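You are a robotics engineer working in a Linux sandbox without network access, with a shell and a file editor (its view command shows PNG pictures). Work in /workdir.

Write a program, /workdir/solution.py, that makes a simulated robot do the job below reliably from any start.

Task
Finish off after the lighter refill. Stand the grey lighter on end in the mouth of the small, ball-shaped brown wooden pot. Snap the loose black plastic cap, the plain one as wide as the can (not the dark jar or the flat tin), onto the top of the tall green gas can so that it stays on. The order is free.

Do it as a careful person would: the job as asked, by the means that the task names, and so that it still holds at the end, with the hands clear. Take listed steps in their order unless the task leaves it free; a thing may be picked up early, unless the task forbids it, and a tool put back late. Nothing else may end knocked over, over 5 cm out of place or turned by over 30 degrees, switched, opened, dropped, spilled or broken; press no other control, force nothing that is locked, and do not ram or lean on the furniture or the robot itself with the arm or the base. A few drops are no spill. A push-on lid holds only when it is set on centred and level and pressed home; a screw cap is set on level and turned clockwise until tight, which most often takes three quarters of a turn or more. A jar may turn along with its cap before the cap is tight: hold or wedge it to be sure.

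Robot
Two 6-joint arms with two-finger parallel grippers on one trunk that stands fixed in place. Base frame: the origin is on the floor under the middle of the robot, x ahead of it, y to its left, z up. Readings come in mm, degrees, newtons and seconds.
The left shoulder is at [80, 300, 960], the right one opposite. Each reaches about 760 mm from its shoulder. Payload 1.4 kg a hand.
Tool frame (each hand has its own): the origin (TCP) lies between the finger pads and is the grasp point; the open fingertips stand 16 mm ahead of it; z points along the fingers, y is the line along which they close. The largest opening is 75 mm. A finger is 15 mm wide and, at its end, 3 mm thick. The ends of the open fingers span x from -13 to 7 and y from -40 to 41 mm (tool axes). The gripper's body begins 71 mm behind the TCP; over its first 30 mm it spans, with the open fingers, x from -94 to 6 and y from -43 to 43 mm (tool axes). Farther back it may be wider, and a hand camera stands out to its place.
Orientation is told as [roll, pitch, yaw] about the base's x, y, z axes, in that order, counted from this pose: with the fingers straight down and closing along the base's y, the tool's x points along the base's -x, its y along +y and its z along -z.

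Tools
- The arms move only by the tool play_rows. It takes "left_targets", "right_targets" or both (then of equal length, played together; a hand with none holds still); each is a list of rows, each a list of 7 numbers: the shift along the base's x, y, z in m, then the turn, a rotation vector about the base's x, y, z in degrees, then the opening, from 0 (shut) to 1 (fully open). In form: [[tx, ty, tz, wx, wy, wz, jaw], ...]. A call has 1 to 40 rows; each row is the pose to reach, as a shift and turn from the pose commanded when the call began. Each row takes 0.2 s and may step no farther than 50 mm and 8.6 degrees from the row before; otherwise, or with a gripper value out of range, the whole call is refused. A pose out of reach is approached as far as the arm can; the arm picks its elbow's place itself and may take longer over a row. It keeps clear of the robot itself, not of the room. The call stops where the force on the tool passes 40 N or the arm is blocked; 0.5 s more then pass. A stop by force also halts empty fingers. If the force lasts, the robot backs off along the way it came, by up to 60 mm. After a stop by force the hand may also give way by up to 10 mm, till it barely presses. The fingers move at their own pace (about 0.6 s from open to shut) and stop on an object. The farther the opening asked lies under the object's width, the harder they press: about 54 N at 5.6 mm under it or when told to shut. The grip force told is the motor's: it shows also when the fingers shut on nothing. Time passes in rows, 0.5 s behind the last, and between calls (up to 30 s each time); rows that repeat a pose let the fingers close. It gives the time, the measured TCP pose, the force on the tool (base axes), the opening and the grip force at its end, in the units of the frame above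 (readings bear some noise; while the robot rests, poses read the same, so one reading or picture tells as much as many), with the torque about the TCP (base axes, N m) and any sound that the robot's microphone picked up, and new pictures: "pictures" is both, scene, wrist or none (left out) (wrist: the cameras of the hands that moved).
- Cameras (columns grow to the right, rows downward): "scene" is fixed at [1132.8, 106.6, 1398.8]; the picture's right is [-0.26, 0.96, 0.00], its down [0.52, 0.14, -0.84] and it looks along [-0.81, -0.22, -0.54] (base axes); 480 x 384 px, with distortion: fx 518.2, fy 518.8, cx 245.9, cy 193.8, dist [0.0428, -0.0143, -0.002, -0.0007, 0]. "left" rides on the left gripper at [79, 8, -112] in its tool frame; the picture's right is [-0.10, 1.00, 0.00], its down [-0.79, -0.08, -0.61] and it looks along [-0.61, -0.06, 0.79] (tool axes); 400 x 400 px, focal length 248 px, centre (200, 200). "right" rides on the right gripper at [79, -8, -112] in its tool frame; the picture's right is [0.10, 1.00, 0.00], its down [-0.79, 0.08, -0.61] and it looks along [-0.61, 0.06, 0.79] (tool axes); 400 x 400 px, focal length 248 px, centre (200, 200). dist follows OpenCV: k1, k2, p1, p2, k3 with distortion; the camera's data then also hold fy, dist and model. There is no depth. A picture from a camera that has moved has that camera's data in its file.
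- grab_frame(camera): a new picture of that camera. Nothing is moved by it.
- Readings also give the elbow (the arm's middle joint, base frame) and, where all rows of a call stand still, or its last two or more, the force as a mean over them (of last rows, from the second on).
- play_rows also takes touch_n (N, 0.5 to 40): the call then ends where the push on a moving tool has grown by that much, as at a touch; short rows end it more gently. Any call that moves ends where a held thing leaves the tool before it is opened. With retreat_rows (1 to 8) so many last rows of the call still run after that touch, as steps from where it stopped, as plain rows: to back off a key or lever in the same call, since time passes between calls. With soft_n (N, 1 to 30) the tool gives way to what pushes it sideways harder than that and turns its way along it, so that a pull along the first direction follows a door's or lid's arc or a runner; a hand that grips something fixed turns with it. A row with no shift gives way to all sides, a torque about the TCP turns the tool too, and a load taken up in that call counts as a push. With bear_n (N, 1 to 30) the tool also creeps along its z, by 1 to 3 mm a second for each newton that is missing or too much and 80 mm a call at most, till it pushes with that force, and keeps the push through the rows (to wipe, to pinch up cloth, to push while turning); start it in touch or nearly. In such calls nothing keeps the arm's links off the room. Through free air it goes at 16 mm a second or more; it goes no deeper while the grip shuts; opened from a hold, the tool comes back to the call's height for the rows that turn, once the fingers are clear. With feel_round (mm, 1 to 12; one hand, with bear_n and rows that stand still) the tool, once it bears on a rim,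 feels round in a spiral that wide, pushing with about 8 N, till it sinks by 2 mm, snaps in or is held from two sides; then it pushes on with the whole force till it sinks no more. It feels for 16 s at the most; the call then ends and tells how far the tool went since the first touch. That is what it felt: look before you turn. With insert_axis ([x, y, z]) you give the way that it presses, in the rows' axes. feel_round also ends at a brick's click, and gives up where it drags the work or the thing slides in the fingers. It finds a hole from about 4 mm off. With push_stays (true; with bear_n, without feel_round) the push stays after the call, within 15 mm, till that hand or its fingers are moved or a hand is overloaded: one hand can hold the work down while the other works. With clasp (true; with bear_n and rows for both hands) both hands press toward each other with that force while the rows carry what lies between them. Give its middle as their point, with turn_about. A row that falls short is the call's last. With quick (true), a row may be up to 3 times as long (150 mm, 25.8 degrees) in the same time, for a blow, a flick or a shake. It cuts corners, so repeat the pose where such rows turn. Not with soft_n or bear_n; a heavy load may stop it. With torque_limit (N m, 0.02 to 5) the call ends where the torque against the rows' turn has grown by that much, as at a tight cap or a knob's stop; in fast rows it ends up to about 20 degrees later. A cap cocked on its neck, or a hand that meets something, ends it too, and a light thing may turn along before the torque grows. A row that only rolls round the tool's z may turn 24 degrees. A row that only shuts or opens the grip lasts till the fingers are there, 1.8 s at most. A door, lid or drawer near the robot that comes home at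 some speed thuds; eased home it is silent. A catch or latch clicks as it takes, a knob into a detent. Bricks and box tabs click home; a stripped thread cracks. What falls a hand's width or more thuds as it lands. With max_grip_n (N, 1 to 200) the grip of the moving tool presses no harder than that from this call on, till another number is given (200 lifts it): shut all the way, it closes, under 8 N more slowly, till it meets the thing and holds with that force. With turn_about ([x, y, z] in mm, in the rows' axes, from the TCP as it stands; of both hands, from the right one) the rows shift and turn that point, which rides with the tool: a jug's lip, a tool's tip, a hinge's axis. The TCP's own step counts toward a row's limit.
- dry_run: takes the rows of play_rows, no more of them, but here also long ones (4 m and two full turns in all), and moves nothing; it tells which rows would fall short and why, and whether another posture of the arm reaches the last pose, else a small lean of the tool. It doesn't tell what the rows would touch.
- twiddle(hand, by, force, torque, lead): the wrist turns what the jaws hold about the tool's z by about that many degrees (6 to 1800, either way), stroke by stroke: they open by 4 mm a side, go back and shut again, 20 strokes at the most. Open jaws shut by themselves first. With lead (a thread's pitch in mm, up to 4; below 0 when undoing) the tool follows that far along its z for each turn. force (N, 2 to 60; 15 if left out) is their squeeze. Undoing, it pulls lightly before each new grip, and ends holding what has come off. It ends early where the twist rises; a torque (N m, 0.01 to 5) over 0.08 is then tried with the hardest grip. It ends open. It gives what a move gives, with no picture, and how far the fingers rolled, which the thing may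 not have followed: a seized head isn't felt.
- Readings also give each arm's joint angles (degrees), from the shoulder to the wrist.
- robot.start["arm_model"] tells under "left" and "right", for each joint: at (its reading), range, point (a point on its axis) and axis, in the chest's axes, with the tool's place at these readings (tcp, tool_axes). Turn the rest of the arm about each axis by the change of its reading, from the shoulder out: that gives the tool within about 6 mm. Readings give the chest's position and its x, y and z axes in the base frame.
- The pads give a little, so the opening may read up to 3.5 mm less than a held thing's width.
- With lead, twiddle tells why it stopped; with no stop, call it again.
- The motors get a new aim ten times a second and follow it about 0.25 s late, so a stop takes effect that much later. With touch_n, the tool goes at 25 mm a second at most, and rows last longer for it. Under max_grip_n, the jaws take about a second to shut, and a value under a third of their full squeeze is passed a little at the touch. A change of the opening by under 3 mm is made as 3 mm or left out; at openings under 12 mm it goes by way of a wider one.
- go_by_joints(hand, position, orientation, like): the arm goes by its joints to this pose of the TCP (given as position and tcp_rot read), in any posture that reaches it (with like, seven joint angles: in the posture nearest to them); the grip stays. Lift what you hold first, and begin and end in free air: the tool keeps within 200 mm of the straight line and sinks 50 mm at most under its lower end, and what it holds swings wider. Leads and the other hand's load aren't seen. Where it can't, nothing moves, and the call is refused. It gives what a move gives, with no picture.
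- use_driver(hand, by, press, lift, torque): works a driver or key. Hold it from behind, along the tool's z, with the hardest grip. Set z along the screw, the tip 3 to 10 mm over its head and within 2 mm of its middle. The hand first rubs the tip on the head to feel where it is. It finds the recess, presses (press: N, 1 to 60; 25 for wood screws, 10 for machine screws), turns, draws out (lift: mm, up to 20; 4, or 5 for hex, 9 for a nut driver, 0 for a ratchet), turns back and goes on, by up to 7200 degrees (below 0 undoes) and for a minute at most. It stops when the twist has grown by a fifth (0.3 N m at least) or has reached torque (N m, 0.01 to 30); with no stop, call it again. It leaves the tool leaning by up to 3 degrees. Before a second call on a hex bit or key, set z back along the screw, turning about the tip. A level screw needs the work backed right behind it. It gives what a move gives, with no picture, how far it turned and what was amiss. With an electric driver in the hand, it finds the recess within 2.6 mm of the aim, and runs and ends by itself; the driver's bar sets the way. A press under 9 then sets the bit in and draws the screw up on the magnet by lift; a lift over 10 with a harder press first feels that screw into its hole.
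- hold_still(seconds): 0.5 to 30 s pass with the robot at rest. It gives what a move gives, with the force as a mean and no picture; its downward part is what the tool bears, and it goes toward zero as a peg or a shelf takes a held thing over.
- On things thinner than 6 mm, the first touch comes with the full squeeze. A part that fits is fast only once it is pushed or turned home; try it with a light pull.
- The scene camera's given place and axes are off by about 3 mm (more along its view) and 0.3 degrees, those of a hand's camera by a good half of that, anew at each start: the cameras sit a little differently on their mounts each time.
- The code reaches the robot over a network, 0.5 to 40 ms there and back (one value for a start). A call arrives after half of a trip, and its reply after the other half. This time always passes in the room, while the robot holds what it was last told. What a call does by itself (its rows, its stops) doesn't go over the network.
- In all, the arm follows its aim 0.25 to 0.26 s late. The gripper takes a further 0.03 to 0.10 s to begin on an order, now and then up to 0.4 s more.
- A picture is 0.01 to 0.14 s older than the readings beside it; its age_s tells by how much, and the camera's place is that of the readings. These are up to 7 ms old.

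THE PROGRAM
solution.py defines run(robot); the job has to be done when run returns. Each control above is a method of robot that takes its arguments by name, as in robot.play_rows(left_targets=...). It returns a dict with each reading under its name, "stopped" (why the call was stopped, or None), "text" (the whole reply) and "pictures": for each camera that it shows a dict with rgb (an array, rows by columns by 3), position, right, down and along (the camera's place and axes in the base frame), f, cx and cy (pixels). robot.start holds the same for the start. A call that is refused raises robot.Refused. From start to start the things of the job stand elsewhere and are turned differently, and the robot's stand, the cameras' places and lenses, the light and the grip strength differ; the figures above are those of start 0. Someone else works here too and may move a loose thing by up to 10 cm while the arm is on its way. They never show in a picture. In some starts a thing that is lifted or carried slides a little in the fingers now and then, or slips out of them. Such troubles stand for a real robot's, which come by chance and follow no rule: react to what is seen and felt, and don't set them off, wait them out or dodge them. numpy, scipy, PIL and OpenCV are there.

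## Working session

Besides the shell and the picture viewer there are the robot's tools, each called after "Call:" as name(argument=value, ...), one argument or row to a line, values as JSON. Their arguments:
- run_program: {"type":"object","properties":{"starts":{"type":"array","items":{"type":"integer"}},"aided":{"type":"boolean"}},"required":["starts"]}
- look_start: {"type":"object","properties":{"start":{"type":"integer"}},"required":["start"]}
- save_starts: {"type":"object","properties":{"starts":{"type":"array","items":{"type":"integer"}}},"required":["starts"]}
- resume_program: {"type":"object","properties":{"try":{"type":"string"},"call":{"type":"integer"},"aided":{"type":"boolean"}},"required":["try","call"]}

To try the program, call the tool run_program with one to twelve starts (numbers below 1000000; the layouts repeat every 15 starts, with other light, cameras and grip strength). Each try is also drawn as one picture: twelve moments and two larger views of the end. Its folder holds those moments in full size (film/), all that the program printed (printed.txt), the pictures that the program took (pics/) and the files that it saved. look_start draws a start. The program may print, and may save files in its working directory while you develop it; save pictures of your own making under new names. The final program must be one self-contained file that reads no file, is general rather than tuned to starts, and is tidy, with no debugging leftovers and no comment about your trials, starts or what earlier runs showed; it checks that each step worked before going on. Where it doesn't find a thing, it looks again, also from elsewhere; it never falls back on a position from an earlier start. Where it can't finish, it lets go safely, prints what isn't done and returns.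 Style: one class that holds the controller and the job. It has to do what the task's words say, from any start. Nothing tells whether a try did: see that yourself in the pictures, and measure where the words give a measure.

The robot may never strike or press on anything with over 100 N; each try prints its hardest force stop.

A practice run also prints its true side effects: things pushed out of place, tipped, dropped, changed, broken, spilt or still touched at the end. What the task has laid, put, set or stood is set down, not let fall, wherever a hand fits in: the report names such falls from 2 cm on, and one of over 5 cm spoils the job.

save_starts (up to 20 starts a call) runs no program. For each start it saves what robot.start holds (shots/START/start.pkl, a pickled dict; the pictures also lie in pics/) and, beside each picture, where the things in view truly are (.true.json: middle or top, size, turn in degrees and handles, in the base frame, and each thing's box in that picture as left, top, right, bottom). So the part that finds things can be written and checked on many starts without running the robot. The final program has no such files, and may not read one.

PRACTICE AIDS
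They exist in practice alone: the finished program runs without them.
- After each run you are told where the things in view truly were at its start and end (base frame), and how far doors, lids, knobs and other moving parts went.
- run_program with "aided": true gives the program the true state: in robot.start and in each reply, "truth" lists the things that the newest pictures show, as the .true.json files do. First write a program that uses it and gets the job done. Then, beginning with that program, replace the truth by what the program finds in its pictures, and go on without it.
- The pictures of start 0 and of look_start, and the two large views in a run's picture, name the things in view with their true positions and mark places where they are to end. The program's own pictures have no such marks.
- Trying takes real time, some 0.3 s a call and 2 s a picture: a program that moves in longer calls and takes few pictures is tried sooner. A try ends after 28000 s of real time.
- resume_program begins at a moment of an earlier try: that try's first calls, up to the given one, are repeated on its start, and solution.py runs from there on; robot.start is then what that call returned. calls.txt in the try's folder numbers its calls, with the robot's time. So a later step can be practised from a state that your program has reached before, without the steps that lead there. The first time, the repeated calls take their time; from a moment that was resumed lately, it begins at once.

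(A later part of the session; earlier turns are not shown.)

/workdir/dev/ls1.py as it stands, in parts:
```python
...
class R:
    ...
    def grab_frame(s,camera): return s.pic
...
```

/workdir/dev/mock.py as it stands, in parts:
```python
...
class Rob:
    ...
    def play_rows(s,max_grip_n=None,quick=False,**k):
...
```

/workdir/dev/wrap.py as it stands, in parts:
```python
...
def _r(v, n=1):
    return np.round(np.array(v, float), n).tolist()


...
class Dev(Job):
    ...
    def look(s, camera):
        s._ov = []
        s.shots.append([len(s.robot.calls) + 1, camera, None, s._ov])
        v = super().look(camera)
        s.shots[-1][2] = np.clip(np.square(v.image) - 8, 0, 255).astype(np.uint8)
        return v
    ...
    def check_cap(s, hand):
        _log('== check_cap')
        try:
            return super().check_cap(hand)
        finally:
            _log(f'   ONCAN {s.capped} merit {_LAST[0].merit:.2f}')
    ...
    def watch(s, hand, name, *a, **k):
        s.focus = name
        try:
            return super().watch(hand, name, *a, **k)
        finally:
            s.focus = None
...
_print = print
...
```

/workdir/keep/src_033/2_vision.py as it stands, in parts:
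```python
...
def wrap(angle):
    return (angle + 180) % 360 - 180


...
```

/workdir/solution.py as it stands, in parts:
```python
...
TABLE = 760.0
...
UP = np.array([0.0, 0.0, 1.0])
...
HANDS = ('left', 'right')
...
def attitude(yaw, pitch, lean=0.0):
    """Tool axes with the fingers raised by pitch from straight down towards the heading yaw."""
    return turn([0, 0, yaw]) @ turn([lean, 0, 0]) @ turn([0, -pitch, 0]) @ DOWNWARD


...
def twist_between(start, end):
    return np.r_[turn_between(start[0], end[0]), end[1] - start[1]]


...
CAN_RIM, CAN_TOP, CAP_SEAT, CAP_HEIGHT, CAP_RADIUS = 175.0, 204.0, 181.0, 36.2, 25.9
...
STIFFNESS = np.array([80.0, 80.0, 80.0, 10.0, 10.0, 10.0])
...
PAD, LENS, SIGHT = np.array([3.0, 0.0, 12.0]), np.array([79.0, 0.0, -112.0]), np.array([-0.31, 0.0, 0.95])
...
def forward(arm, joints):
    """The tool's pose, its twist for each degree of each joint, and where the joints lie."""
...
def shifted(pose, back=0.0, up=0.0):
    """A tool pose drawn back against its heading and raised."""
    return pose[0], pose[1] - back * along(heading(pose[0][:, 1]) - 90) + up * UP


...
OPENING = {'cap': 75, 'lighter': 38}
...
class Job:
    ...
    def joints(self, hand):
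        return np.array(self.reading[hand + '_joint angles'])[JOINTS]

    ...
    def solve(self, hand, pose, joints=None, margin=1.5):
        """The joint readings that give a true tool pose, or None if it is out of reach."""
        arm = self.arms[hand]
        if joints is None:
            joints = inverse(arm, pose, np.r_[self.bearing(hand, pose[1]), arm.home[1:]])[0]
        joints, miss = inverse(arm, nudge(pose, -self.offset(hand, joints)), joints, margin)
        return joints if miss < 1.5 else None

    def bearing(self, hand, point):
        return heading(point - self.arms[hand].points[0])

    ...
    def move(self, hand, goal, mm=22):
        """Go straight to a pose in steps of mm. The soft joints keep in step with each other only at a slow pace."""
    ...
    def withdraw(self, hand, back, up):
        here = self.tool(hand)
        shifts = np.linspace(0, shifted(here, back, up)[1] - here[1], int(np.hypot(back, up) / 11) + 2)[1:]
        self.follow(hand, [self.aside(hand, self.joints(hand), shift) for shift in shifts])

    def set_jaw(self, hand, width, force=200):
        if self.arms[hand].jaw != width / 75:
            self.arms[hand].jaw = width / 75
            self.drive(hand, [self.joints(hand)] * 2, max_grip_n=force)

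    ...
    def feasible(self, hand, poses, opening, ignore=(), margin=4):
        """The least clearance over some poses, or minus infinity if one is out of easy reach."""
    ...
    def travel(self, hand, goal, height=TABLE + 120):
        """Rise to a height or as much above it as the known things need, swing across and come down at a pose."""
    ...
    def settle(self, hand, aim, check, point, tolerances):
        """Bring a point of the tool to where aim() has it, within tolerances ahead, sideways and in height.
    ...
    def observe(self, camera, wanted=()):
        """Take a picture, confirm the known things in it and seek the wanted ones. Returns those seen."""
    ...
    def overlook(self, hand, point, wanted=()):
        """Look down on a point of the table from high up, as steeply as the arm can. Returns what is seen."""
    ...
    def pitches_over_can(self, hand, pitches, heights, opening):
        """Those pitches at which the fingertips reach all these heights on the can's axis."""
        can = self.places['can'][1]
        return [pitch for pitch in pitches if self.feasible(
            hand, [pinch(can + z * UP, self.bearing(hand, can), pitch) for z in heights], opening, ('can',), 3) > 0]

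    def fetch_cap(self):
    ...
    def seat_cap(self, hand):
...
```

Call:
run_program(
  starts=[776843,734512,450015,882178],
  aided=true,
)

```text
start 776843: the program ran to its end; ended at 107 s after 83 calls; force stops 0; side effects: none; picture: runs/047_start776843/film.png
truly, at the start (base frame, mm): pocket lighter middle [478.0, 45.0, 768.0], turned -85.0 degrees; small wooden pot middle [653.0, -243.0, 784.0], turned -151.0 degrees; butane can middle [499.0, 113.0, 857.0], turned -75.0 degrees; square file middle [433.0, 267.0, 763.0], turned -65.0 degrees; mechanical pencil middle [499.0, 219.0, 764.0], turned -48.0 degrees; steel micro spatula middle [465.0, 155.0, 762.0], turned 6.0 degrees; stubby screwdriver middle [562.0, 221.0, 770.0], turned 14.0 degrees; ballpoint pen middle [566.0, 215.0, 765.0], turned -94.0 degrees; clipper lever middle [604.0, 291.0, 767.0], turned to -0.0 degrees (shut 0.0, open 360.0); nail clipper middle [605.0, 293.0, 765.0], turned -109.0 degrees; brass spacer middle [618.0, 331.0, 764.0], turned 16.0 degrees; thick filling nozzle middle [450.0, 78.0, 767.0], turned 0.0 degrees; chewing gum pack middle [617.0, 234.0, 764.0], turned -39.0 degrees; splitter lead middle [580.0, 142.0, 764.0]; splitter lead middle [588.0, 138.0, 764.0]; splitter socket middle [552.0, 97.0, 765.0], turned 82.0 degrees
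truly, at the end (base frame, mm): pocket lighter middle [481.0, 49.0, 768.0], turned -87.0 degrees; small wooden pot middle [653.0, -243.0, 784.0], turned -151.0 degrees; butane can middle [529.0, 123.0, 857.0], turned -82.0 degrees; can cap middle [532.0, 122.0, 959.0], turned 7.0 degrees; torch tail cap middle [665.0, 17.0, 872.0], turned -90.0 degrees; torch button middle [665.0, 4.0, 853.0], slid to -0.0 (shut 0.0, open 2.0); splitter socket middle [553.0, 97.0, 765.0], turned 82.0 degrees; thick filling nozzle middle [454.0, 94.0, 764.0], turned -158.0 degrees; splitter socket middle [565.0, 95.0, 765.0], turned 88.0 degrees; splitter lead middle [580.0, 142.0, 763.0]; thin gold ring middle [583.0, 118.0, 762.0], turned 19.0 degrees; splitter lead middle [588.0, 138.0, 764.0]; paper tissue strip middle [484.0, 28.0, 762.0], its own corners [[425.0, -136.0, 760.0], [521.0, -139.0, 760.0], [549.0, 188.0, 772.0], [449.0, 169.0, 765.0]], 100% lying open; stubby screwdriver middle [562.0, 221.0, 770.0], turned 14.0 degrees; gold cluster ring middle [599.0, 108.0, 763.0], turned 53.0 degrees; mechanical pencil middle [499.0, 219.0, 764.0], turned -48.0 degrees
truly, parts that move: clipper lever turns from 0 (shut) to 360 (open) degrees: -0 at the start, -0 to -0 on the way, -0 at the end; valve stem slides from 0 (shut) to 2 (open) mm: -0 at the start, -0 to -0 on the way, -0 at the end; torch button slides from 0 (shut) to 2 (open) mm: -0 at the start, -0 to -0 on the way, -0 at the end; upper ear cup turns from 0 (shut) to 60 (open) degrees: -0 at the start, -0 to -0 on the way, -0 at the end
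E? 0/0/0; G! 9/1/1; A 3/1/0; E 5/5/1; G 2/1/1; A 6/25/6; E the can is not where it was; RuntimeError('the left arm cannot reach')

start 734512: the program ran to its end; ended at 216 s after 193 calls; force stops 0; side effects: none; picture: runs/047_start734512/film.png
truly, at the start (base frame, mm): pocket lighter middle [478.0, 45.0, 768.0], turned -85.0 degrees; small wooden pot middle [647.0, -277.0, 784.0], turned -46.0 degrees; butane can middle [499.0, 113.0, 857.0], turned -75.0 degrees; square file middle [433.0, 267.0, 763.0], turned -65.0 degrees; mechanical pencil middle [499.0, 219.0, 764.0], turned -48.0 degrees; steel micro spatula middle [465.0, 155.0, 762.0], turned 6.0 degrees; stubby screwdriver middle [562.0, 221.0, 770.0], turned 14.0 degrees; ballpoint pen middle [566.0, 215.0, 765.0], turned -94.0 degrees; clipper lever middle [604.0, 291.0, 767.0], turned to -0.0 degrees (shut 0.0, open 360.0); nail clipper middle [605.0, 293.0, 765.0], turned -109.0 degrees; thick filling nozzle middle [450.0, 78.0, 767.0], turned 0.0 degrees; brass spacer middle [618.0, 331.0, 764.0], turned 16.0 degrees; chewing gum pack middle [617.0, 234.0, 764.0], turned -39.0 degrees; splitter lead middle [580.0, 142.0, 764.0]; splitter lead middle [588.0, 138.0, 764.0]; splitter socket middle [552.0, 97.0, 765.0], turned 82.0 degrees
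truly, at the end (base frame, mm): pocket lighter middle [477.0, 55.0, 768.0], turned -79.0 degrees; small wooden pot middle [647.0, -277.0, 784.0], turned -46.0 degrees; butane can middle [518.0, 112.0, 857.0], turned -73.0 degrees; can cap middle [520.0, 112.0, 959.0], turned 12.0 degrees; torch tail cap middle [665.0, 17.0, 872.0], turned -90.0 degrees; torch button middle [665.0, 4.0, 853.0], slid to -0.0 (shut 0.0, open 2.0); splitter socket middle [552.0, 97.0, 765.0], turned 82.0 degrees; splitter socket middle [565.0, 95.0, 765.0], turned 88.0 degrees; splitter lead middle [580.0, 142.0, 764.0]; thin gold ring middle [583.0, 118.0, 762.0], turned 19.0 degrees; splitter lead middle [588.0, 138.0, 764.0]; gold cluster ring middle [599.0, 108.0, 763.0], turned 53.0 degrees; upper ear cup middle [681.0, 150.0, 807.0], turned to -0.0 degrees (shut 0.0, open 60.0); paper tissue strip middle [476.0, 28.0, 763.0], its own corners [[437.0, -137.0, 760.0], [533.0, -131.0, 760.0], [519.0, 188.0, 763.0], [421.0, 156.0, 763.0]], 94% lying open; stubby screwdriver middle [562.0, 221.0, 770.0], turned 14.0 degrees; gold signet ring middle [618.0, 109.0, 763.0], turned -91.0 degrees
truly, parts that move: clipper lever turns from 0 (shut) to 360 (open) degrees: -0 at the start, -0 to -0 on the way, -0 at the end; valve stem slides from 0 (shut) to 2 (open) mm: -0 at the start, -0 to -0 on the way, -0 at the end; torch button slides from 0 (shut) to 2 (open) mm: -0 at the start, -0 to -0 on the way, -0 at the end; upper ear cup turns from 0 (shut) to 60 (open) degrees: -0 at the start, -0 to -0 on the way, -0 at the end
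E! 0/1/0; E 0/0/0; G 7/1/1; A 7/1/1; E 1/0/0; G 10/2/1; A 6/5/2; E 12/10/14; G 21/5/9; A 1/0/0; E 0/0/0; G 0/0/0; A 0/0/0; E 0/0/0; G 0/0/0; A 0/1/0; E 0/1/0; G 0/1/0; A 1/1/0; E 0/0/0; G 0/0/0

start 450015: the program ran to its end; ended at 218 s after 188 calls; force stops 0; side effects: none; picture: runs/047_start450015/film.png
truly, at the start (base frame, mm): pocket lighter middle [528.0, 45.0, 768.0], turned -85.0 degrees; small wooden pot middle [569.0, -249.0, 784.0], turned 132.0 degrees; butane can middle [549.0, 113.0, 857.0], turned -75.0 degrees; square file middle [483.0, 267.0, 763.0], turned -65.0 degrees; mechanical pencil middle [549.0, 219.0, 764.0], turned -48.0 degrees; steel micro spatula middle [515.0, 155.0, 762.0], turned 6.0 degrees; stubby screwdriver middle [612.0, 221.0, 770.0], turned 14.0 degrees; ballpoint pen middle [616.0, 215.0, 765.0], turned -94.0 degrees; thick filling nozzle middle [500.0, 78.0, 767.0], turned 0.0 degrees; clipper lever middle [654.0, 291.0, 767.0], turned to -0.0 degrees (shut 0.0, open 360.0); nail clipper middle [655.0, 293.0, 765.0], turned -109.0 degrees; chewing gum pack middle [667.0, 234.0, 764.0], turned -39.0 degrees; paper tissue strip middle [530.0, 26.0, 761.0], its own corners [[477.0, -143.0, 760.0], [573.0, -143.0, 760.0], [595.0, 195.0, 771.0], [491.0, 179.0, 763.0]], 100% lying open; splitter socket middle [615.0, 95.0, 765.0], turned 88.0 degrees; splitter plug middle [679.0, 174.0, 765.0], turned 34.0 degrees; smoked box lid middle [732.0, 311.0, 863.0], turned to -0.0 degrees (shut 0.0, open 110.0)
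truly, at the end (base frame, mm): pocket lighter middle [533.0, 54.0, 768.0], turned -85.0 degrees; small wooden pot middle [569.0, -249.0, 784.0], turned 132.0 degrees; butane can middle [558.0, 116.0, 857.0], turned -75.0 degrees; can cap middle [557.0, 115.0, 959.0], turned -12.0 degrees; torch tail cap middle [715.0, 17.0, 872.0], turned -90.0 degrees; torch button middle [715.0, 4.0, 853.0], slid to -0.0 (shut 0.0, open 2.0); steel micro spatula middle [514.0, 160.0, 762.0], turned 13.0 degrees; splitter lead middle [630.0, 142.0, 764.0]; paper tissue strip middle [536.0, 32.0, 764.0], its own corners [[491.0, -131.0, 760.0], [586.0, -126.0, 760.0], [587.0, 158.0, 791.0], [496.0, 168.0, 769.0]], 91% lying open; thin gold ring middle [633.0, 118.0, 762.0], turned 19.0 degrees; splitter lead middle [638.0, 138.0, 764.0]; stubby screwdriver middle [612.0, 221.0, 770.0], turned 14.0 degrees; mechanical pencil middle [549.0, 219.0, 764.0], turned -48.0 degrees; gold cluster ring middle [649.0, 108.0, 763.0], turned 53.0 degrees; ballpoint pen middle [616.0, 215.0, 765.0], turned -94.0 degrees; wrapped plaster middle [624.0, 44.0, 760.0], its own corners [[587.0, 16.0, 761.0], [670.0, 46.0, 760.0], [670.0, 46.0, 760.0], [582.0, 43.0, 762.0]], 100% lying open
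truly, parts that move: clipper lever turns from 0 (shut) to 360 (open) degrees: -0 at the start, -0 to -0 on the way, -0 at the end; smoked box lid turns from 0 (shut) to 110 (open) degrees: -0 at the start, -0 to -0 on the way, -0 at the end; torch button slides from 0 (shut) to 2 (open) mm: -0 at the start, -0 to -0 on the way, -0 at the end; valve stem slides from 0 (shut) to 2 (open) mm: -0 at the start, -0 to -0 on the way, -0 at the end; ring box lid turns from 0 (shut) to 100 (open) degrees: -0 at the start, -0 to -0 on the way, -0 at the end; upper ear cup turns from 0 (shut) to 60 (open) degrees: -0 at the start, -0 to -0 on the way, -0 at the end
E! 18/4/7; E 0/0/0; G 2/1/0; A 0/0/0; E 0/0/0; G 1/1/3; A 4/2/4; E 20/7/0; G 10/1/0; A 6/1/0; E 5/0/0; G 4/0/1; A 12/1/1; E 5/3/0; G 13/10/1; A 19/2/5; E 18/4/3; G 2/6/3; A 0/0/0; E 1/0/0; G 9/4/2

start 882178: the program ran to its end; ended at 209 s after 190 calls; force stops 2, the hardest at 40 N; side effects: nozzle on the floor; nozzle was pushed out of place; picture: runs/047_start882178/film.png
truly, at the start (base frame, mm): pocket lighter middle [528.0, 95.0, 768.0], turned -85.0 degrees; small wooden pot middle [636.0, -224.0, 784.0], turned 173.0 degrees; butane can middle [549.0, 163.0, 857.0], turned -75.0 degrees; square file middle [483.0, 317.0, 763.0], turned -65.0 degrees; steel micro spatula middle [515.0, 205.0, 762.0], turned 6.0 degrees; mechanical pencil middle [549.0, 269.0, 764.0], turned -48.0 degrees; stubby screwdriver middle [612.0, 271.0, 770.0], turned 14.0 degrees; thick filling nozzle middle [500.0, 128.0, 767.0], turned 0.0 degrees; ballpoint pen middle [616.0, 265.0, 765.0], turned -94.0 degrees; splitter lead middle [630.0, 192.0, 764.0]; paper tissue strip middle [530.0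, 76.0, 761.0], its own corners [[477.0, -93.0, 760.0], [573.0, -93.0, 760.0], [595.0, 245.0, 771.0], [491.0, 229.0, 763.0]], 100% lying open; splitter socket middle [602.0, 147.0, 765.0], turned 82.0 degrees; clipper lever middle [654.0, 341.0, 767.0], turned to -0.0 degrees (shut 0.0, open 360.0); nail clipper middle [655.0, 343.0, 765.0], turned -109.0 degrees; splitter lead middle [638.0, 188.0, 764.0]; splitter socket middle [615.0, 145.0, 765.0], turned 88.0 degrees
truly, at the end (base frame, mm): pocket lighter middle [530.0, 106.0, 768.0], turned -77.0 degrees; small wooden pot middle [636.0, -224.0, 784.0], turned 173.0 degrees; butane can middle [544.0, 160.0, 857.0], turned -55.0 degrees; can cap middle [544.0, 160.0, 959.0], turned 31.0 degrees; torch tail cap middle [715.0, 67.0, 872.0], turned -90.0 degrees; splitter socket middle [602.0, 147.0, 765.0], turned 82.0 degrees; paper tissue strip middle [531.0, 83.0, 762.0], its own corners [[496.0, -83.0, 760.0], [591.0, -72.0, 761.0], [570.0, 237.0, 768.0], [477.0, 209.0, 772.0]], 94% lying open; splitter socket middle [615.0, 145.0, 765.0], turned 88.0 degrees; push pin middle [544.0, 68.0, 765.0], turned 94.0 degrees; splitter lead middle [630.0, 192.0, 764.0]; thin gold ring middle [633.0, 168.0, 762.0], turned 19.0 degrees; splitter lead middle [638.0, 188.0, 764.0]; mechanical pencil middle [550.0, 269.0, 764.0], turned -48.0 degrees; stubby screwdriver middle [612.0, 271.0, 770.0], turned 14.0 degrees; wrapped plaster middle [629.0, 92.0, 760.0], its own corners [[594.0, 60.0, 760.0], [674.0, 97.0, 760.0], [674.0, 97.0, 760.0], [587.0, 86.0, 761.0]], 100% lying open; ballpoint pen middle [616.0, 265.0, 765.0], turned -94.0 degrees
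truly, parts that move: clipper lever turns from 0 (shut) to 360 (open) degrees: -0 at the start, -0 to -0 on the way, -0 at the end; valve stem slides from 0 (shut) to 2 (open) mm: -0 at the start, -0 to -0 on the way, -0 at the end; torch button slides from 0 (shut) to 2 (open) mm: -0 at the start, -0 to -0 on the way, -0 at the end; ring box lid turns from 0 (shut) to 100 (open) degrees: -0 at the start, -0 to -0 on the way, -0 at the end; spark wheel turns from 0 (shut) to 360 (open) degrees: 0 at the start, 0 to 0 on the way, 0 at the end
G! 7/4/1; A 1/0/0; E 2/1/2; G 2/4/18; A 7/2/1; E the left arm was stopped: stopped in row 2 (left hand): the force on t; G 11/16/3; A 10/7/0; E 4/4/0; G 1/0/0; A 3/1/0; E 2/3/1; G 4/1/1; A 30/5/12; E 6/8/5; G the left arm was stopped: stopped in row 2 (left hand): the force on t; A 4/1/0; E 2/2/0; G 6/4/1; A 1/2/0; E 3/6/0
```

```bash
cd /workdir
cat > dev/mkh.py <<'E'
"""two-hand press experiment (cap only)"""
import sys,glob
src = ''.join(open(f).read() for f in sorted(glob.glob('/workdir/src/*.py'))) + open('/workdir/dev/wrap.py').read()
open('/workdir/solution.py','w').write(src+'''
OPENING['can'] = 75
class X(Dev):
    def truth(self):
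        T={t['name']:t for t in self.robot.grab_frame(camera='scene')['truth']}
        f=lambda n,k: T[n].get(k) if n in T else None
        _print('   can',f('butane can','centre'),f('butane can','tilt'),'cap',f('can cap','centre'),'tissue',f('paper tissue strip','own_corners'))
    def bent(self, hand, joints, point, force):
        pose, jacobian, _ = forward(self.arms[hand], joints)
        rise = np.degrees(jacobian[5] + np.radians(np.cross(jacobian[:3].T, pose[0] @ point))[:, 2]) / 1000
        return joints + np.degrees(rise * force / STIFFNESS)
    def press_cap(self):
        can, top, hand, holder = self.places['can'][1], CAP_SEAT + CAP_HEIGHT, 'left', 'right'
        pitch = self.pitches_over_can(hand, range(16, 62, 3), (top + 1, top + 26), 0)[0]
        axes, tip = attitude(self.bearing(hand, can), pitch), np.array([5.0, 0.0, 16.0])
        over=lambda h:(axes, self.places['can'][1] + (top + h) * UP - axes @ tip)
        check=lambda:self.watch(hand,'can')
        self.travel(hand, shifted(over(25), 30), TABLE + 240); self.check_cap(hand); self.set_jaw(hand, 0)
        A = attitude(self.bearing(holder, can), 76)
        grasp = lambda: (A, self.places['can'][1] + 95 * UP - A @ np.array([1.0, 0, 6]))
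        _print('room', [self.feasible(holder, [shifted(grasp(), b)], 75, ('can',)) for b in (110, 60, 0)], self.solve(holder, grasp()))
        room = self.room
        self.room = lambda h, j, o, ignore=(): room(h, j, o, (*ignore, 'other hand'))
        self.travel(holder, shifted(grasp(), 110, 10), TABLE + 100); self.watch(holder, 'can')
        for b in (55, 0):
            self.move(holder, shifted(grasp(), b), mm=12); self.watch(holder, 'can')
        self.settle(holder, grasp, lambda: self.watch(holder, 'can'), PAD, (2.5, 1.5, 6))
        self.move(hand, over(18), mm=12); check(); self.move(hand, over(6), mm=6); self.settle(hand, lambda: over(6), check, tip, (2.5, 2, 2.5))
        self.truth()
        self.set_jaw(holder, 0, 50); self.truth(); self.look(hand); self.look(holder)
        J = {h: self.joints(h) for h in HANDS}
        def rows(h, forces, start):
            arm = self.arms[h]; origin = forward(arm, start)[0]
            T = np.array([twist_between(origin, forward(arm, self.bent(h, J[h], tip if h == hand else PAD, f))[0]) for f in forces])
            return np.c_[T[:, 3:] / 1000, T[:, :3], np.full(len(T), arm.jaw)].tolist()
        start = {h: J[h] + self.arms[h].lag for h in HANDS}
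        def play(F, U, dry=False):
            k = {hand + '_targets': rows(hand, [-f for f in F], start[hand]), holder + '_targets': rows(holder, U, start[holder])}
            if dry: return _print('DRY', self.robot.r.dry_run(**k)['text'][:600])
            r = self.reading = self.robot.play_rows(**k)
            start[hand], start[holder] = self.bent(hand, J[hand], tip, -F[-1]), self.bent(holder, J[holder], PAD, U[-1])
            _print(F[-1], U[-1], r['stopped'], r.get('heard'), [(h, _r(twist_between(forward(self.arms[h], J[h])[0], forward(self.arms[h], self.joints(h))[0])), r[h + '_force']) for h in HANDS])
            if 'short' in r['text']: _print(r['text'][:400])
            self.truth(); self.look(hand)
            return r
        play([0, 2, 4, 6, 8, 10, 12, 14, 16], [3, 5, 7, 9, 11, 13, 15, 17, 19], True)
        f = 0
        play([0, 0, 0], [1.5, 3, 3])
        for f in (4, 8, 11, 14, 16):
            r = play([f - 2, f, f], [f + 1, f + 3, f + 3])
            if r['stopped'] or r.get('heard'): break
        if not r['stopped']:
            F = list(np.linspace(f, 0, 9)[1:])
            play(F + [0, 0], [x + 3 for x in F] + [1.5, 0])
        for h in HANDS: self.arms[h].lag = np.zeros(6)
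        self.withdraw(hand, 0, 20); self.set_jaw(holder, 75); self.withdraw(holder, 80, 0); self.truth()
        self.snapped = True
    def run(self):
        self.observe('scene', ['can', 'pot', 'cap', 'torch'])
        self.overlook('right', self.places['can'][1] - [0, 50, 0])
        self.fetch_cap(); self.seat_cap('left'); self.press_cap()
Dev = X
''')
E
python3 dev/mkh.py && python3 -m py_compile solution.py && echo ok
```

```text
ok
```

Call:
run_program(
  starts=[776843],
  aided=true,
)

```text
start 776843: the program ran to its end; ended at 89 s after 65 calls; force stops 0; side effects: none; picture: runs/048_start776843/film.png
truly, at the start (base frame, mm): pocket lighter middle [478.0, 45.0, 768.0], turned -85.0 degrees; small wooden pot middle [653.0, -243.0, 784.0], turned -151.0 degrees; butane can middle [499.0, 113.0, 857.0], turned -75.0 degrees; square file middle [433.0, 267.0, 763.0], turned -65.0 degrees; mechanical pencil middle [499.0, 219.0, 764.0], turned -48.0 degrees; steel micro spatula middle [465.0, 155.0, 762.0], turned 6.0 degrees; stubby screwdriver middle [562.0, 221.0, 770.0], turned 14.0 degrees; ballpoint pen middle [566.0, 215.0, 765.0], turned -94.0 degrees; clipper lever middle [604.0, 291.0, 767.0], turned to -0.0 degrees (shut 0.0, open 360.0); nail clipper middle [605.0, 293.0, 765.0], turned -109.0 degrees; brass spacer middle [618.0, 331.0, 764.0], turned 16.0 degrees; thick filling nozzle middle [450.0, 78.0, 767.0], turned 0.0 degrees; chewing gum pack middle [617.0, 234.0, 764.0], turned -39.0 degrees; splitter lead middle [580.0, 142.0, 764.0]; splitter lead middle [588.0, 138.0, 764.0]; splitter socket middle [552.0, 97.0, 765.0], turned 82.0 degrees
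truly, at the end (base frame, mm): pocket lighter middle [478.0, 45.0, 768.0], turned -85.0 degrees; small wooden pot middle [653.0, -243.0, 784.0], turned -151.0 degrees; butane can middle [502.0, 110.0, 857.0], turned -75.0 degrees; can cap middle [501.0, 110.0, 960.0], turned 10.0 degrees; thick filling nozzle middle [451.0, 79.0, 767.0], turned -9.0 degrees; paper tissue strip middle [480.0, 27.0, 761.0], its own corners [[428.0, -142.0, 760.0], [523.0, -142.0, 760.0], [545.0, 196.0, 771.0], [441.0, 180.0, 764.0]], 100% lying open; push pin middle [488.0, 5.0, 765.0], turned 79.0 degrees; splitter socket middle [552.0, 97.0, 765.0], turned 82.0 degrees; splitter socket middle [565.0, 95.0, 765.0], turned 88.0 degrees; wrapped plaster middle [569.0, 40.0, 760.0], its own corners [[546.0, -1.0, 760.0], [611.0, 59.0, 760.0], [611.0, 59.0, 760.0], [531.0, 23.0, 761.0]], 100% lying open; thin gold ring middle [583.0, 118.0, 762.0], turned 19.0 degrees; splitter lead middle [580.0, 142.0, 764.0]; splitter lead middle [588.0, 138.0, 764.0]; gold cluster ring middle [599.0, 108.0, 763.0], turned 53.0 degrees; mechanical pencil middle [499.0, 219.0, 764.0], turned -48.0 degrees; gold signet ring middle [618.0, 109.0, 763.0], turned -91.0 degrees
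truly, parts that move: clipper lever turns from 0 (shut) to 360 (open) degrees: -0 at the start, -0 to -0 on the way, -0 at the end; valve stem slides from 0 (shut) to 2 (open) mm: -0 at the start, -0 to -0 on the way, -0 at the end; torch button slides from 0 (shut) to 2 (open) mm: -0 at the start, -0 to -0 on the way, -0 at the end; gas lever slides from 0 (shut) to 3 (open) mm: -0 at the start, -0 to -0 on the way, -0 at the end
room [np.float64(34.38401738056643), np.float64(34.36927977492462), np.float64(34.343270203388556)] [ 43.03824955  46.66467222 105.55991327 -46.25102199  90.59747959
  -0.33005281]
   can [500.0, 112.0, 857.0] 0 cap [500.0, 112.0, 960.0] tissue [[427.0, -143.0, 760.0], [522.0, -143.0, 760.0], [546.0, 195.0, 771.0], [441.0, 179.0, 763.0]]
   can [500.0, 111.0, 857.0] 0 cap [501.0, 110.0, 960.0] tissue [[427.0, -143.0, 760.0], [522.0, -143.0, 760.0], [546.0, 195.0, 771.0], [441.0, 179.0, 763.0]]
DRY left hand would fall short: row 8, 9 (row 8: the arm would meet the other arm; short by 9.0 mm and 2.0 degrees; another posture of the arm reaches the last pose)
right hand would fall short: row 7, 8 (row 7: the arm would meet the other arm; short by 9.0 mm and 2.0 degrees; another posture of the arm reaches the last pose)
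0 3 None None [('left', [0.0, 0.1, 0.2, 0.4, 0.6, -2.8], [0.2, 0.2, -1.1]), ('right', [0.5, -0.4, 0.1, 0.6, 1.0, 2.9], [-1.0, -0.7, -2.6])]
   can [501.0, 111.0, 858.0] 1 cap [502.0, 110.0, 961.0] tissue [[427.0, -143.0, 760.0], [523.0, -143.0, 760.0], [545.0, 196.0, 771.0], [441.0, 179.0, 762.0]]
4 7 None None [('left', [0.1, 0.5, 0.2, -0.8, 1.8, -2.6], [-1.1, 0.7, 3.1]), ('right', [1.2, -1.1, -0.1, 2.4, 2.3, 7.7], [-3.8, -3.7, -5.1])]
   can [502.0, 112.0, 861.0] 1 cap [502.0, 110.0, 964.0] tissue [[427.0, -143.0, 760.0], [523.0, -143.0, 760.0], [545.0, 196.0, 771.0], [441.0, 179.0, 762.0]]
8 11 stopped in row 3 (right hand): the arm was blocked; the commanded pose is now the measured one None [('left', [0.0, -0.4, 0.2, 1.6, 0.8, 1.1], [0.2, -0.7, 0.1]), ('right', [-0.3, -0.0, 0.1, 0.6, 0.2, 0.8], [-1.8, -1.9, 0.6])]
   can [502.0, 110.0, 857.0] 0 cap [502.0, 110.0, 960.0] tissue [[428.0, -142.0, 760.0], [523.0, -142.0, 760.0], [545.0, 196.0, 771.0], [441.0, 180.0, 764.0]]
   can [502.0, 110.0, 857.0] 0 cap [501.0, 110.0, 960.0] tissue [[428.0, -142.0, 760.0], [523.0, -142.0, 760.0], [545.0, 196.0, 771.0], [441.0, 180.0, 764.0]]
t 88.8 calls 64 pics 27 cpu 9
```

```bash
cd /workdir; ls; cat mk.sh; wc -l src/*; ls keep; ls runs | tail -5
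```

```text
__pycache__
dev
keep
mk.sh
pics
runs
shots
solution.py
src
start0
v
#!/bin/sh
cd /workdir
if [ "$1" = final ]; then cat src/*.py > solution.py; else cat src/*.py dev/wrap.py > solution.py; fi
python3 -m py_compile solution.py && (python3 -m pyflakes solution.py 2>/dev/null | grep -v redefinition; true)
   22 src/1_head.py
  388 src/2_vision.py
  108 src/3_arm.py
  781 src/4_job.py
 1299 total
final_040.py
src_025
src_027
src_029
src_033
src_034
src_036
src_039
src_040
src_046
047_start450015
047_start734512
047_start776843
047_start882178
048_start776843
```

```bash
cd /workdir; ./mk.sh final; cat src/1_head.py src/3_arm.py; cat dev/mkh.py
```

```text
"""Stand the lighter in the wooden pot and snap the cap onto the gas can.

Things are found by fitting the outlines of their known shapes to the pictures. Every fit also
corrects an estimate of how far each hand truly is from its readings, so that the last look before
a grasp or a placing gives the thing's place relative to the fingers. Units: mm, degrees, newtons.
"""
import contextlib
import itertools
from types import SimpleNamespace

import cv2
import numpy as np
from scipy.linalg import block_diag
from scipy.spatial.transform import Rotation

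TABLE = 760.0
TABLE_AREA = np.array([[400.0, -460.0], [840.0, 300.0]])
LAMP = np.array([385.0, 340.0])  # the desk lamp stands beyond this corner
UP = np.array([0.0, 0.0, 1.0])
DOWNWARD = np.diag([-1.0, 1.0, -1.0])
HANDS = ('left', 'right')



# Kinematics

JOINTS = [0, 1, 3, 4, 5, 6]
STIFFNESS = np.array([80.0, 80.0, 80.0, 10.0, 10.0, 10.0])
PLAY = np.array([0.3, 0.75, 0.45, 0.4, 0.3, 0.15])
EASY_RANGE = np.array([[-180, -180, 27, -81, -180, -117], [180, 180, 180, 81, 180, 117]])
CAMERA_RADIUS, REACH = 18, 705
STRIDE = np.array([2.4, 2.6, 3.2, 5.0, 5.0, 6.0])
PAD, LENS, SIGHT = np.array([3.0, 0.0, 12.0]), np.array([79.0, 0.0, -112.0]), np.array([-0.31, 0.0, 0.95])


def other(hand):
    return HANDS[hand == HANDS[0]]


def make_arm(start, hand):
    model, chest = start['arm_model'][hand], np.array(start['chest position'])
    axes, ranges = np.array(model['axis'])[JOINTS], np.array(model['range'])[JOINTS].T
    return SimpleNamespace(
        home=np.array(model['at'])[JOINTS], range=ranges, limits=np.clip(ranges, *EASY_RANGE),
        points=np.array(model['point'])[JOINTS] + chest, axes=axes / np.linalg.norm(axes, axis=1, keepdims=True),
        tool=(Rotation.from_matrix(np.array(model['tool_axes']).T).as_matrix(), np.array(model['tcp']) + chest))


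def forward(arm, joints):
    """The tool's pose, its twist for each degree of each joint, and where the joints lie."""
    pose, points, axes = (np.eye(3), np.zeros(3)), [], []
    for point, axis, swing in zip(arm.points, arm.axes, turn(arm.axes * (joints - arm.home)[:, None])):
        points.append(pose[0] @ point + pose[1])
        axes.append(pose[0] @ axis)
        pose = compose(pose, (swing, point - swing @ point))
    pose = compose(pose, arm.tool)
    return pose, np.c_[axes, np.radians(np.cross(axes, pose[1] - np.array(points)))].T, points


def inverse(arm, pose, joints, margin=1.5, mm_per_degree=3.0):
    """The joint angles nearest the given ones for a pose, and by how much they miss it."""
    scale = np.repeat([mm_per_degree, 1.0], 3)
    for _ in range(40):
        reached, jacobian, _ = forward(arm, joints)
        miss, jacobian = twist_between(reached, pose) * scale, jacobian * scale[:, None]
        step = np.linalg.solve(jacobian.T @ jacobian + 0.02 * np.eye(6), jacobian.T @ miss)
        moved = np.clip(joints + step / max(1, abs(step).max() / 20), arm.limits[0] + margin, arm.limits[1] - margin)
        if abs(moved - joints).max() < 0.003:
            break
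        joints = moved
    return joints, np.linalg.norm(miss)


def hand_balls(hand, opening):
    """Balls (x, y, z, radius) in the tool frame that cover the fingers, the gripper, the wrist and the camera."""
    w, lens = opening / 2, 7.5 if hand == 'left' else -7.5
    chains = [[(-44, 0, -110, 36), (-44, 0, -230, 38)],
              [(6, 0, -110, 12), (79, lens, -112, 12), (79, lens, -112, CAMERA_RADIUS)]]
    for side in (-1, 1):
        chains += [np.array(chain) * [1, side, 1, 1] for chain in (
            [(5, w + 1, 15, 1.5), (-3, w + 1, 15, 1.5), (-42, w + 4, -27, 4), (-88, w + 8, -50, 7), (-88, 37, -76, 6),
             (-88, 37, -95, 6), (0, 37, -95, 6)],
            [(5, w + 1, 15, 1.5), (1, w + 6, -30, 6), (2, w + 11, -64, 11), (-88, w + 8, -58, 9)])]
    return np.concatenate([np.linspace(a, b, 7) for chain in chains for a, b in zip(chain, chain[1:])])


def clearance(balls, middle, radius, top):
    """The least distance from the balls to an upright cylinder."""
    side, above = np.hypot(*(balls[:, :2] - middle[:2]).T) - radius, balls[:, 2] - top
    distance = np.hypot(np.maximum(side, 0), np.maximum(above, 0)) + np.minimum(np.maximum(side, above), 0)
    return (distance - balls[:, 3]).min()


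def between(start, end, mm, degrees):
    """Poses along the straight way from one pose to another, no farther apart than given."""
    twist = twist_between(start, end)
    count = int(max(np.linalg.norm(twist[:3]) / degrees, np.linalg.norm(twist[3:]) / mm)) + 1
    return [nudge(start, twist * (i + 1) / count) for i in range(count)]


def sweep(stops, pace=1.0):
    """Joint angles in small strides from the first stop through the others."""
    return [joints for start, end in zip(stops, stops[1:])
            for joints in np.linspace(start, end, int(abs((end - start) / STRIDE).max() / pace) + 2)[1:]]


def shifted(pose, back=0.0, up=0.0):
    """A tool pose drawn back against its heading and raised."""
    return pose[0], pose[1] - back * along(heading(pose[0][:, 1]) - 90) + up * UP


def pinch(point, yaw, pitch, lean=0.0):
    """The tool pose with the pads over the point and the lowest corner of the fingertips at its height."""
    axes = attitude(yaw, pitch, lean)
    offset = axes @ PAD
    offset[2] = min((axes @ corner)[2] for corner in ((6, 0, 16), (-4, 0, 16)))
    return axes, point - offset


def standing(point, height=0.0):
    return np.eye(3), np.array([point[0], point[1], TABLE + 0.4 + height])


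def lying(point, yaw, radius):
    return turn([0, 0, yaw]) @ turn([0, 90, 0]), np.array([point[0], point[1], TABLE + 0.4 + radius])


def on_axis(pose, distance):
    return pose[1] + distance * pose[0][:, 2]

"""two-hand press experiment (cap only)"""
import sys,glob
src = ''.join(open(f).read() for f in sorted(glob.glob('/workdir/src/*.py'))) + open('/workdir/dev/wrap.py').read()
open('/workdir/solution.py','w').write(src+'''
OPENING['can'] = 75
class X(Dev):
    def truth(self):
        T={t['name']:t for t in self.robot.grab_frame(camera='scene')['truth']}
        f=lambda n,k: T[n].get(k) if n in T else None
        _print('   can',f('butane can','centre'),f('butane can','tilt'),'cap',f('can cap','centre'),'tissue',f('paper tissue strip','own_corners'))
    def bent(self, hand, joints, point, force):
        pose, jacobian, _ = forward(self.arms[hand], joints)
        rise = np.degrees(jacobian[5] + np.radians(np.cross(jacobian[:3].T, pose[0] @ point))[:, 2]) / 1000
        return joints + np.degrees(rise * force / STIFFNESS)
    def press_cap(self):
        can, top, hand, holder = self.places['can'][1], CAP_SEAT + CAP_HEIGHT, 'left', 'right'
        pitch = self.pitches_over_can(hand, range(16, 62, 3), (top + 1, top + 26), 0)[0]
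        axes, tip = attitude(self.bearing(hand, can), pitch), np.array([5.0, 0.0, 16.0])
        over=lambda h:(axes, self.places['can'][1] + (top + h) * UP - axes @ tip)
        check=lambda:self.watch(hand,'can')
        self.travel(hand, shifted(over(25), 30), TABLE + 240); self.check_cap(hand); self.set_jaw(hand, 0)
        A = attitude(self.bearing(holder, can), 76)
        grasp = lambda: (A, self.places['can'][1] + 95 * UP - A @ np.array([1.0, 0, 6]))
        _print('room', [self.feasible(holder, [shifted(grasp(), b)], 75, ('can',)) for b in (110, 60, 0)], self.solve(holder, grasp()))
        room = self.room
        self.room = lambda h, j, o, ignore=(): room(h, j, o, (*ignore, 'other hand'))
        self.travel(holder, shifted(grasp(), 110, 10), TABLE + 100); self.watch(holder, 'can')
        for b in (55, 0):
            self.move(holder, shifted(grasp(), b), mm=12); self.watch(holder, 'can')
        self.settle(holder, grasp, lambda: self.watch(holder, 'can'), PAD, (2.5, 1.5, 6))
        self.move(hand, over(18), mm=12); check(); self.move(hand, over(6), mm=6); self.settle(hand, lambda: over(6), check, tip, (2.5, 2, 2.5))
        self.truth()
        self.set_jaw(holder, 0, 50); self.truth(); self.look(hand); self.look(holder)
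        J = {h: self.joints(h) for h in HANDS}
        def rows(h, forces, start):
            arm = self.arms[h]; origin = forward(arm, start)[0]
            T = np.array([twist_between(origin, forward(arm, self.bent(h, J[h], tip if h == hand else PAD, f))[0]) for f in forces])
            return np.c_[T[:, 3:] / 1000, T[:, :3], np.full(len(T), arm.jaw)].tolist()
        start = {h: J[h] + self.arms[h].lag for h in HANDS}
        def play(F, U, dry=False):
            k = {hand + '_targets': rows(hand, [-f for f in F], start[hand]), holder + '_targets': rows(holder, U, start[holder])}
            if dry: return _print('DRY', self.robot.r.dry_run(**k)['text'][:600])
            r = self.reading = self.robot.play_rows(**k)
            start[hand], start[holder] = self.bent(hand, J[hand], tip, -F[-1]), self.bent(holder, J[holder], PAD, U[-1])
            _print(F[-1], U[-1], r['stopped'], r.get('heard'), [(h, _r(twist_between(forward(self.arms[h], J[h])[0], forward(self.arms[h], self.joints(h))[0])), r[h + '_force']) for h in HANDS])
            if 'short' in r['text']: _print(r['text'][:400])
            self.truth(); self.look(hand)
            return r
        play([0, 2, 4, 6, 8, 10, 12, 14, 16], [3, 5, 7, 9, 11, 13, 15, 17, 19], True)
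        f = 0
        play([0, 0, 0], [1.5, 3, 3])
        for f in (4, 8, 11, 14, 16):
            r = play([f - 2, f, f], [f + 1, f + 3, f + 3])
            if r['stopped'] or r.get('heard'): break
        if not r['stopped']:
            F = list(np.linspace(f, 0, 9)[1:])
            play(F + [0, 0], [x + 3 for x in F] + [1.5, 0])
        for h in HANDS: self.arms[h].lag = np.zeros(6)
        self.withdraw(hand, 0, 20); self.set_jaw(holder, 75); self.withdraw(holder, 80, 0); self.truth()
        self.snapped = True
    def run(self):
        self.observe('scene', ['can', 'pot', 'cap', 'torch'])
        self.overlook('right', self.places['can'][1] - [0, 50, 0])
        self.fetch_cap(); self.seat_cap('left'); self.press_cap()
Dev = X
''')
```

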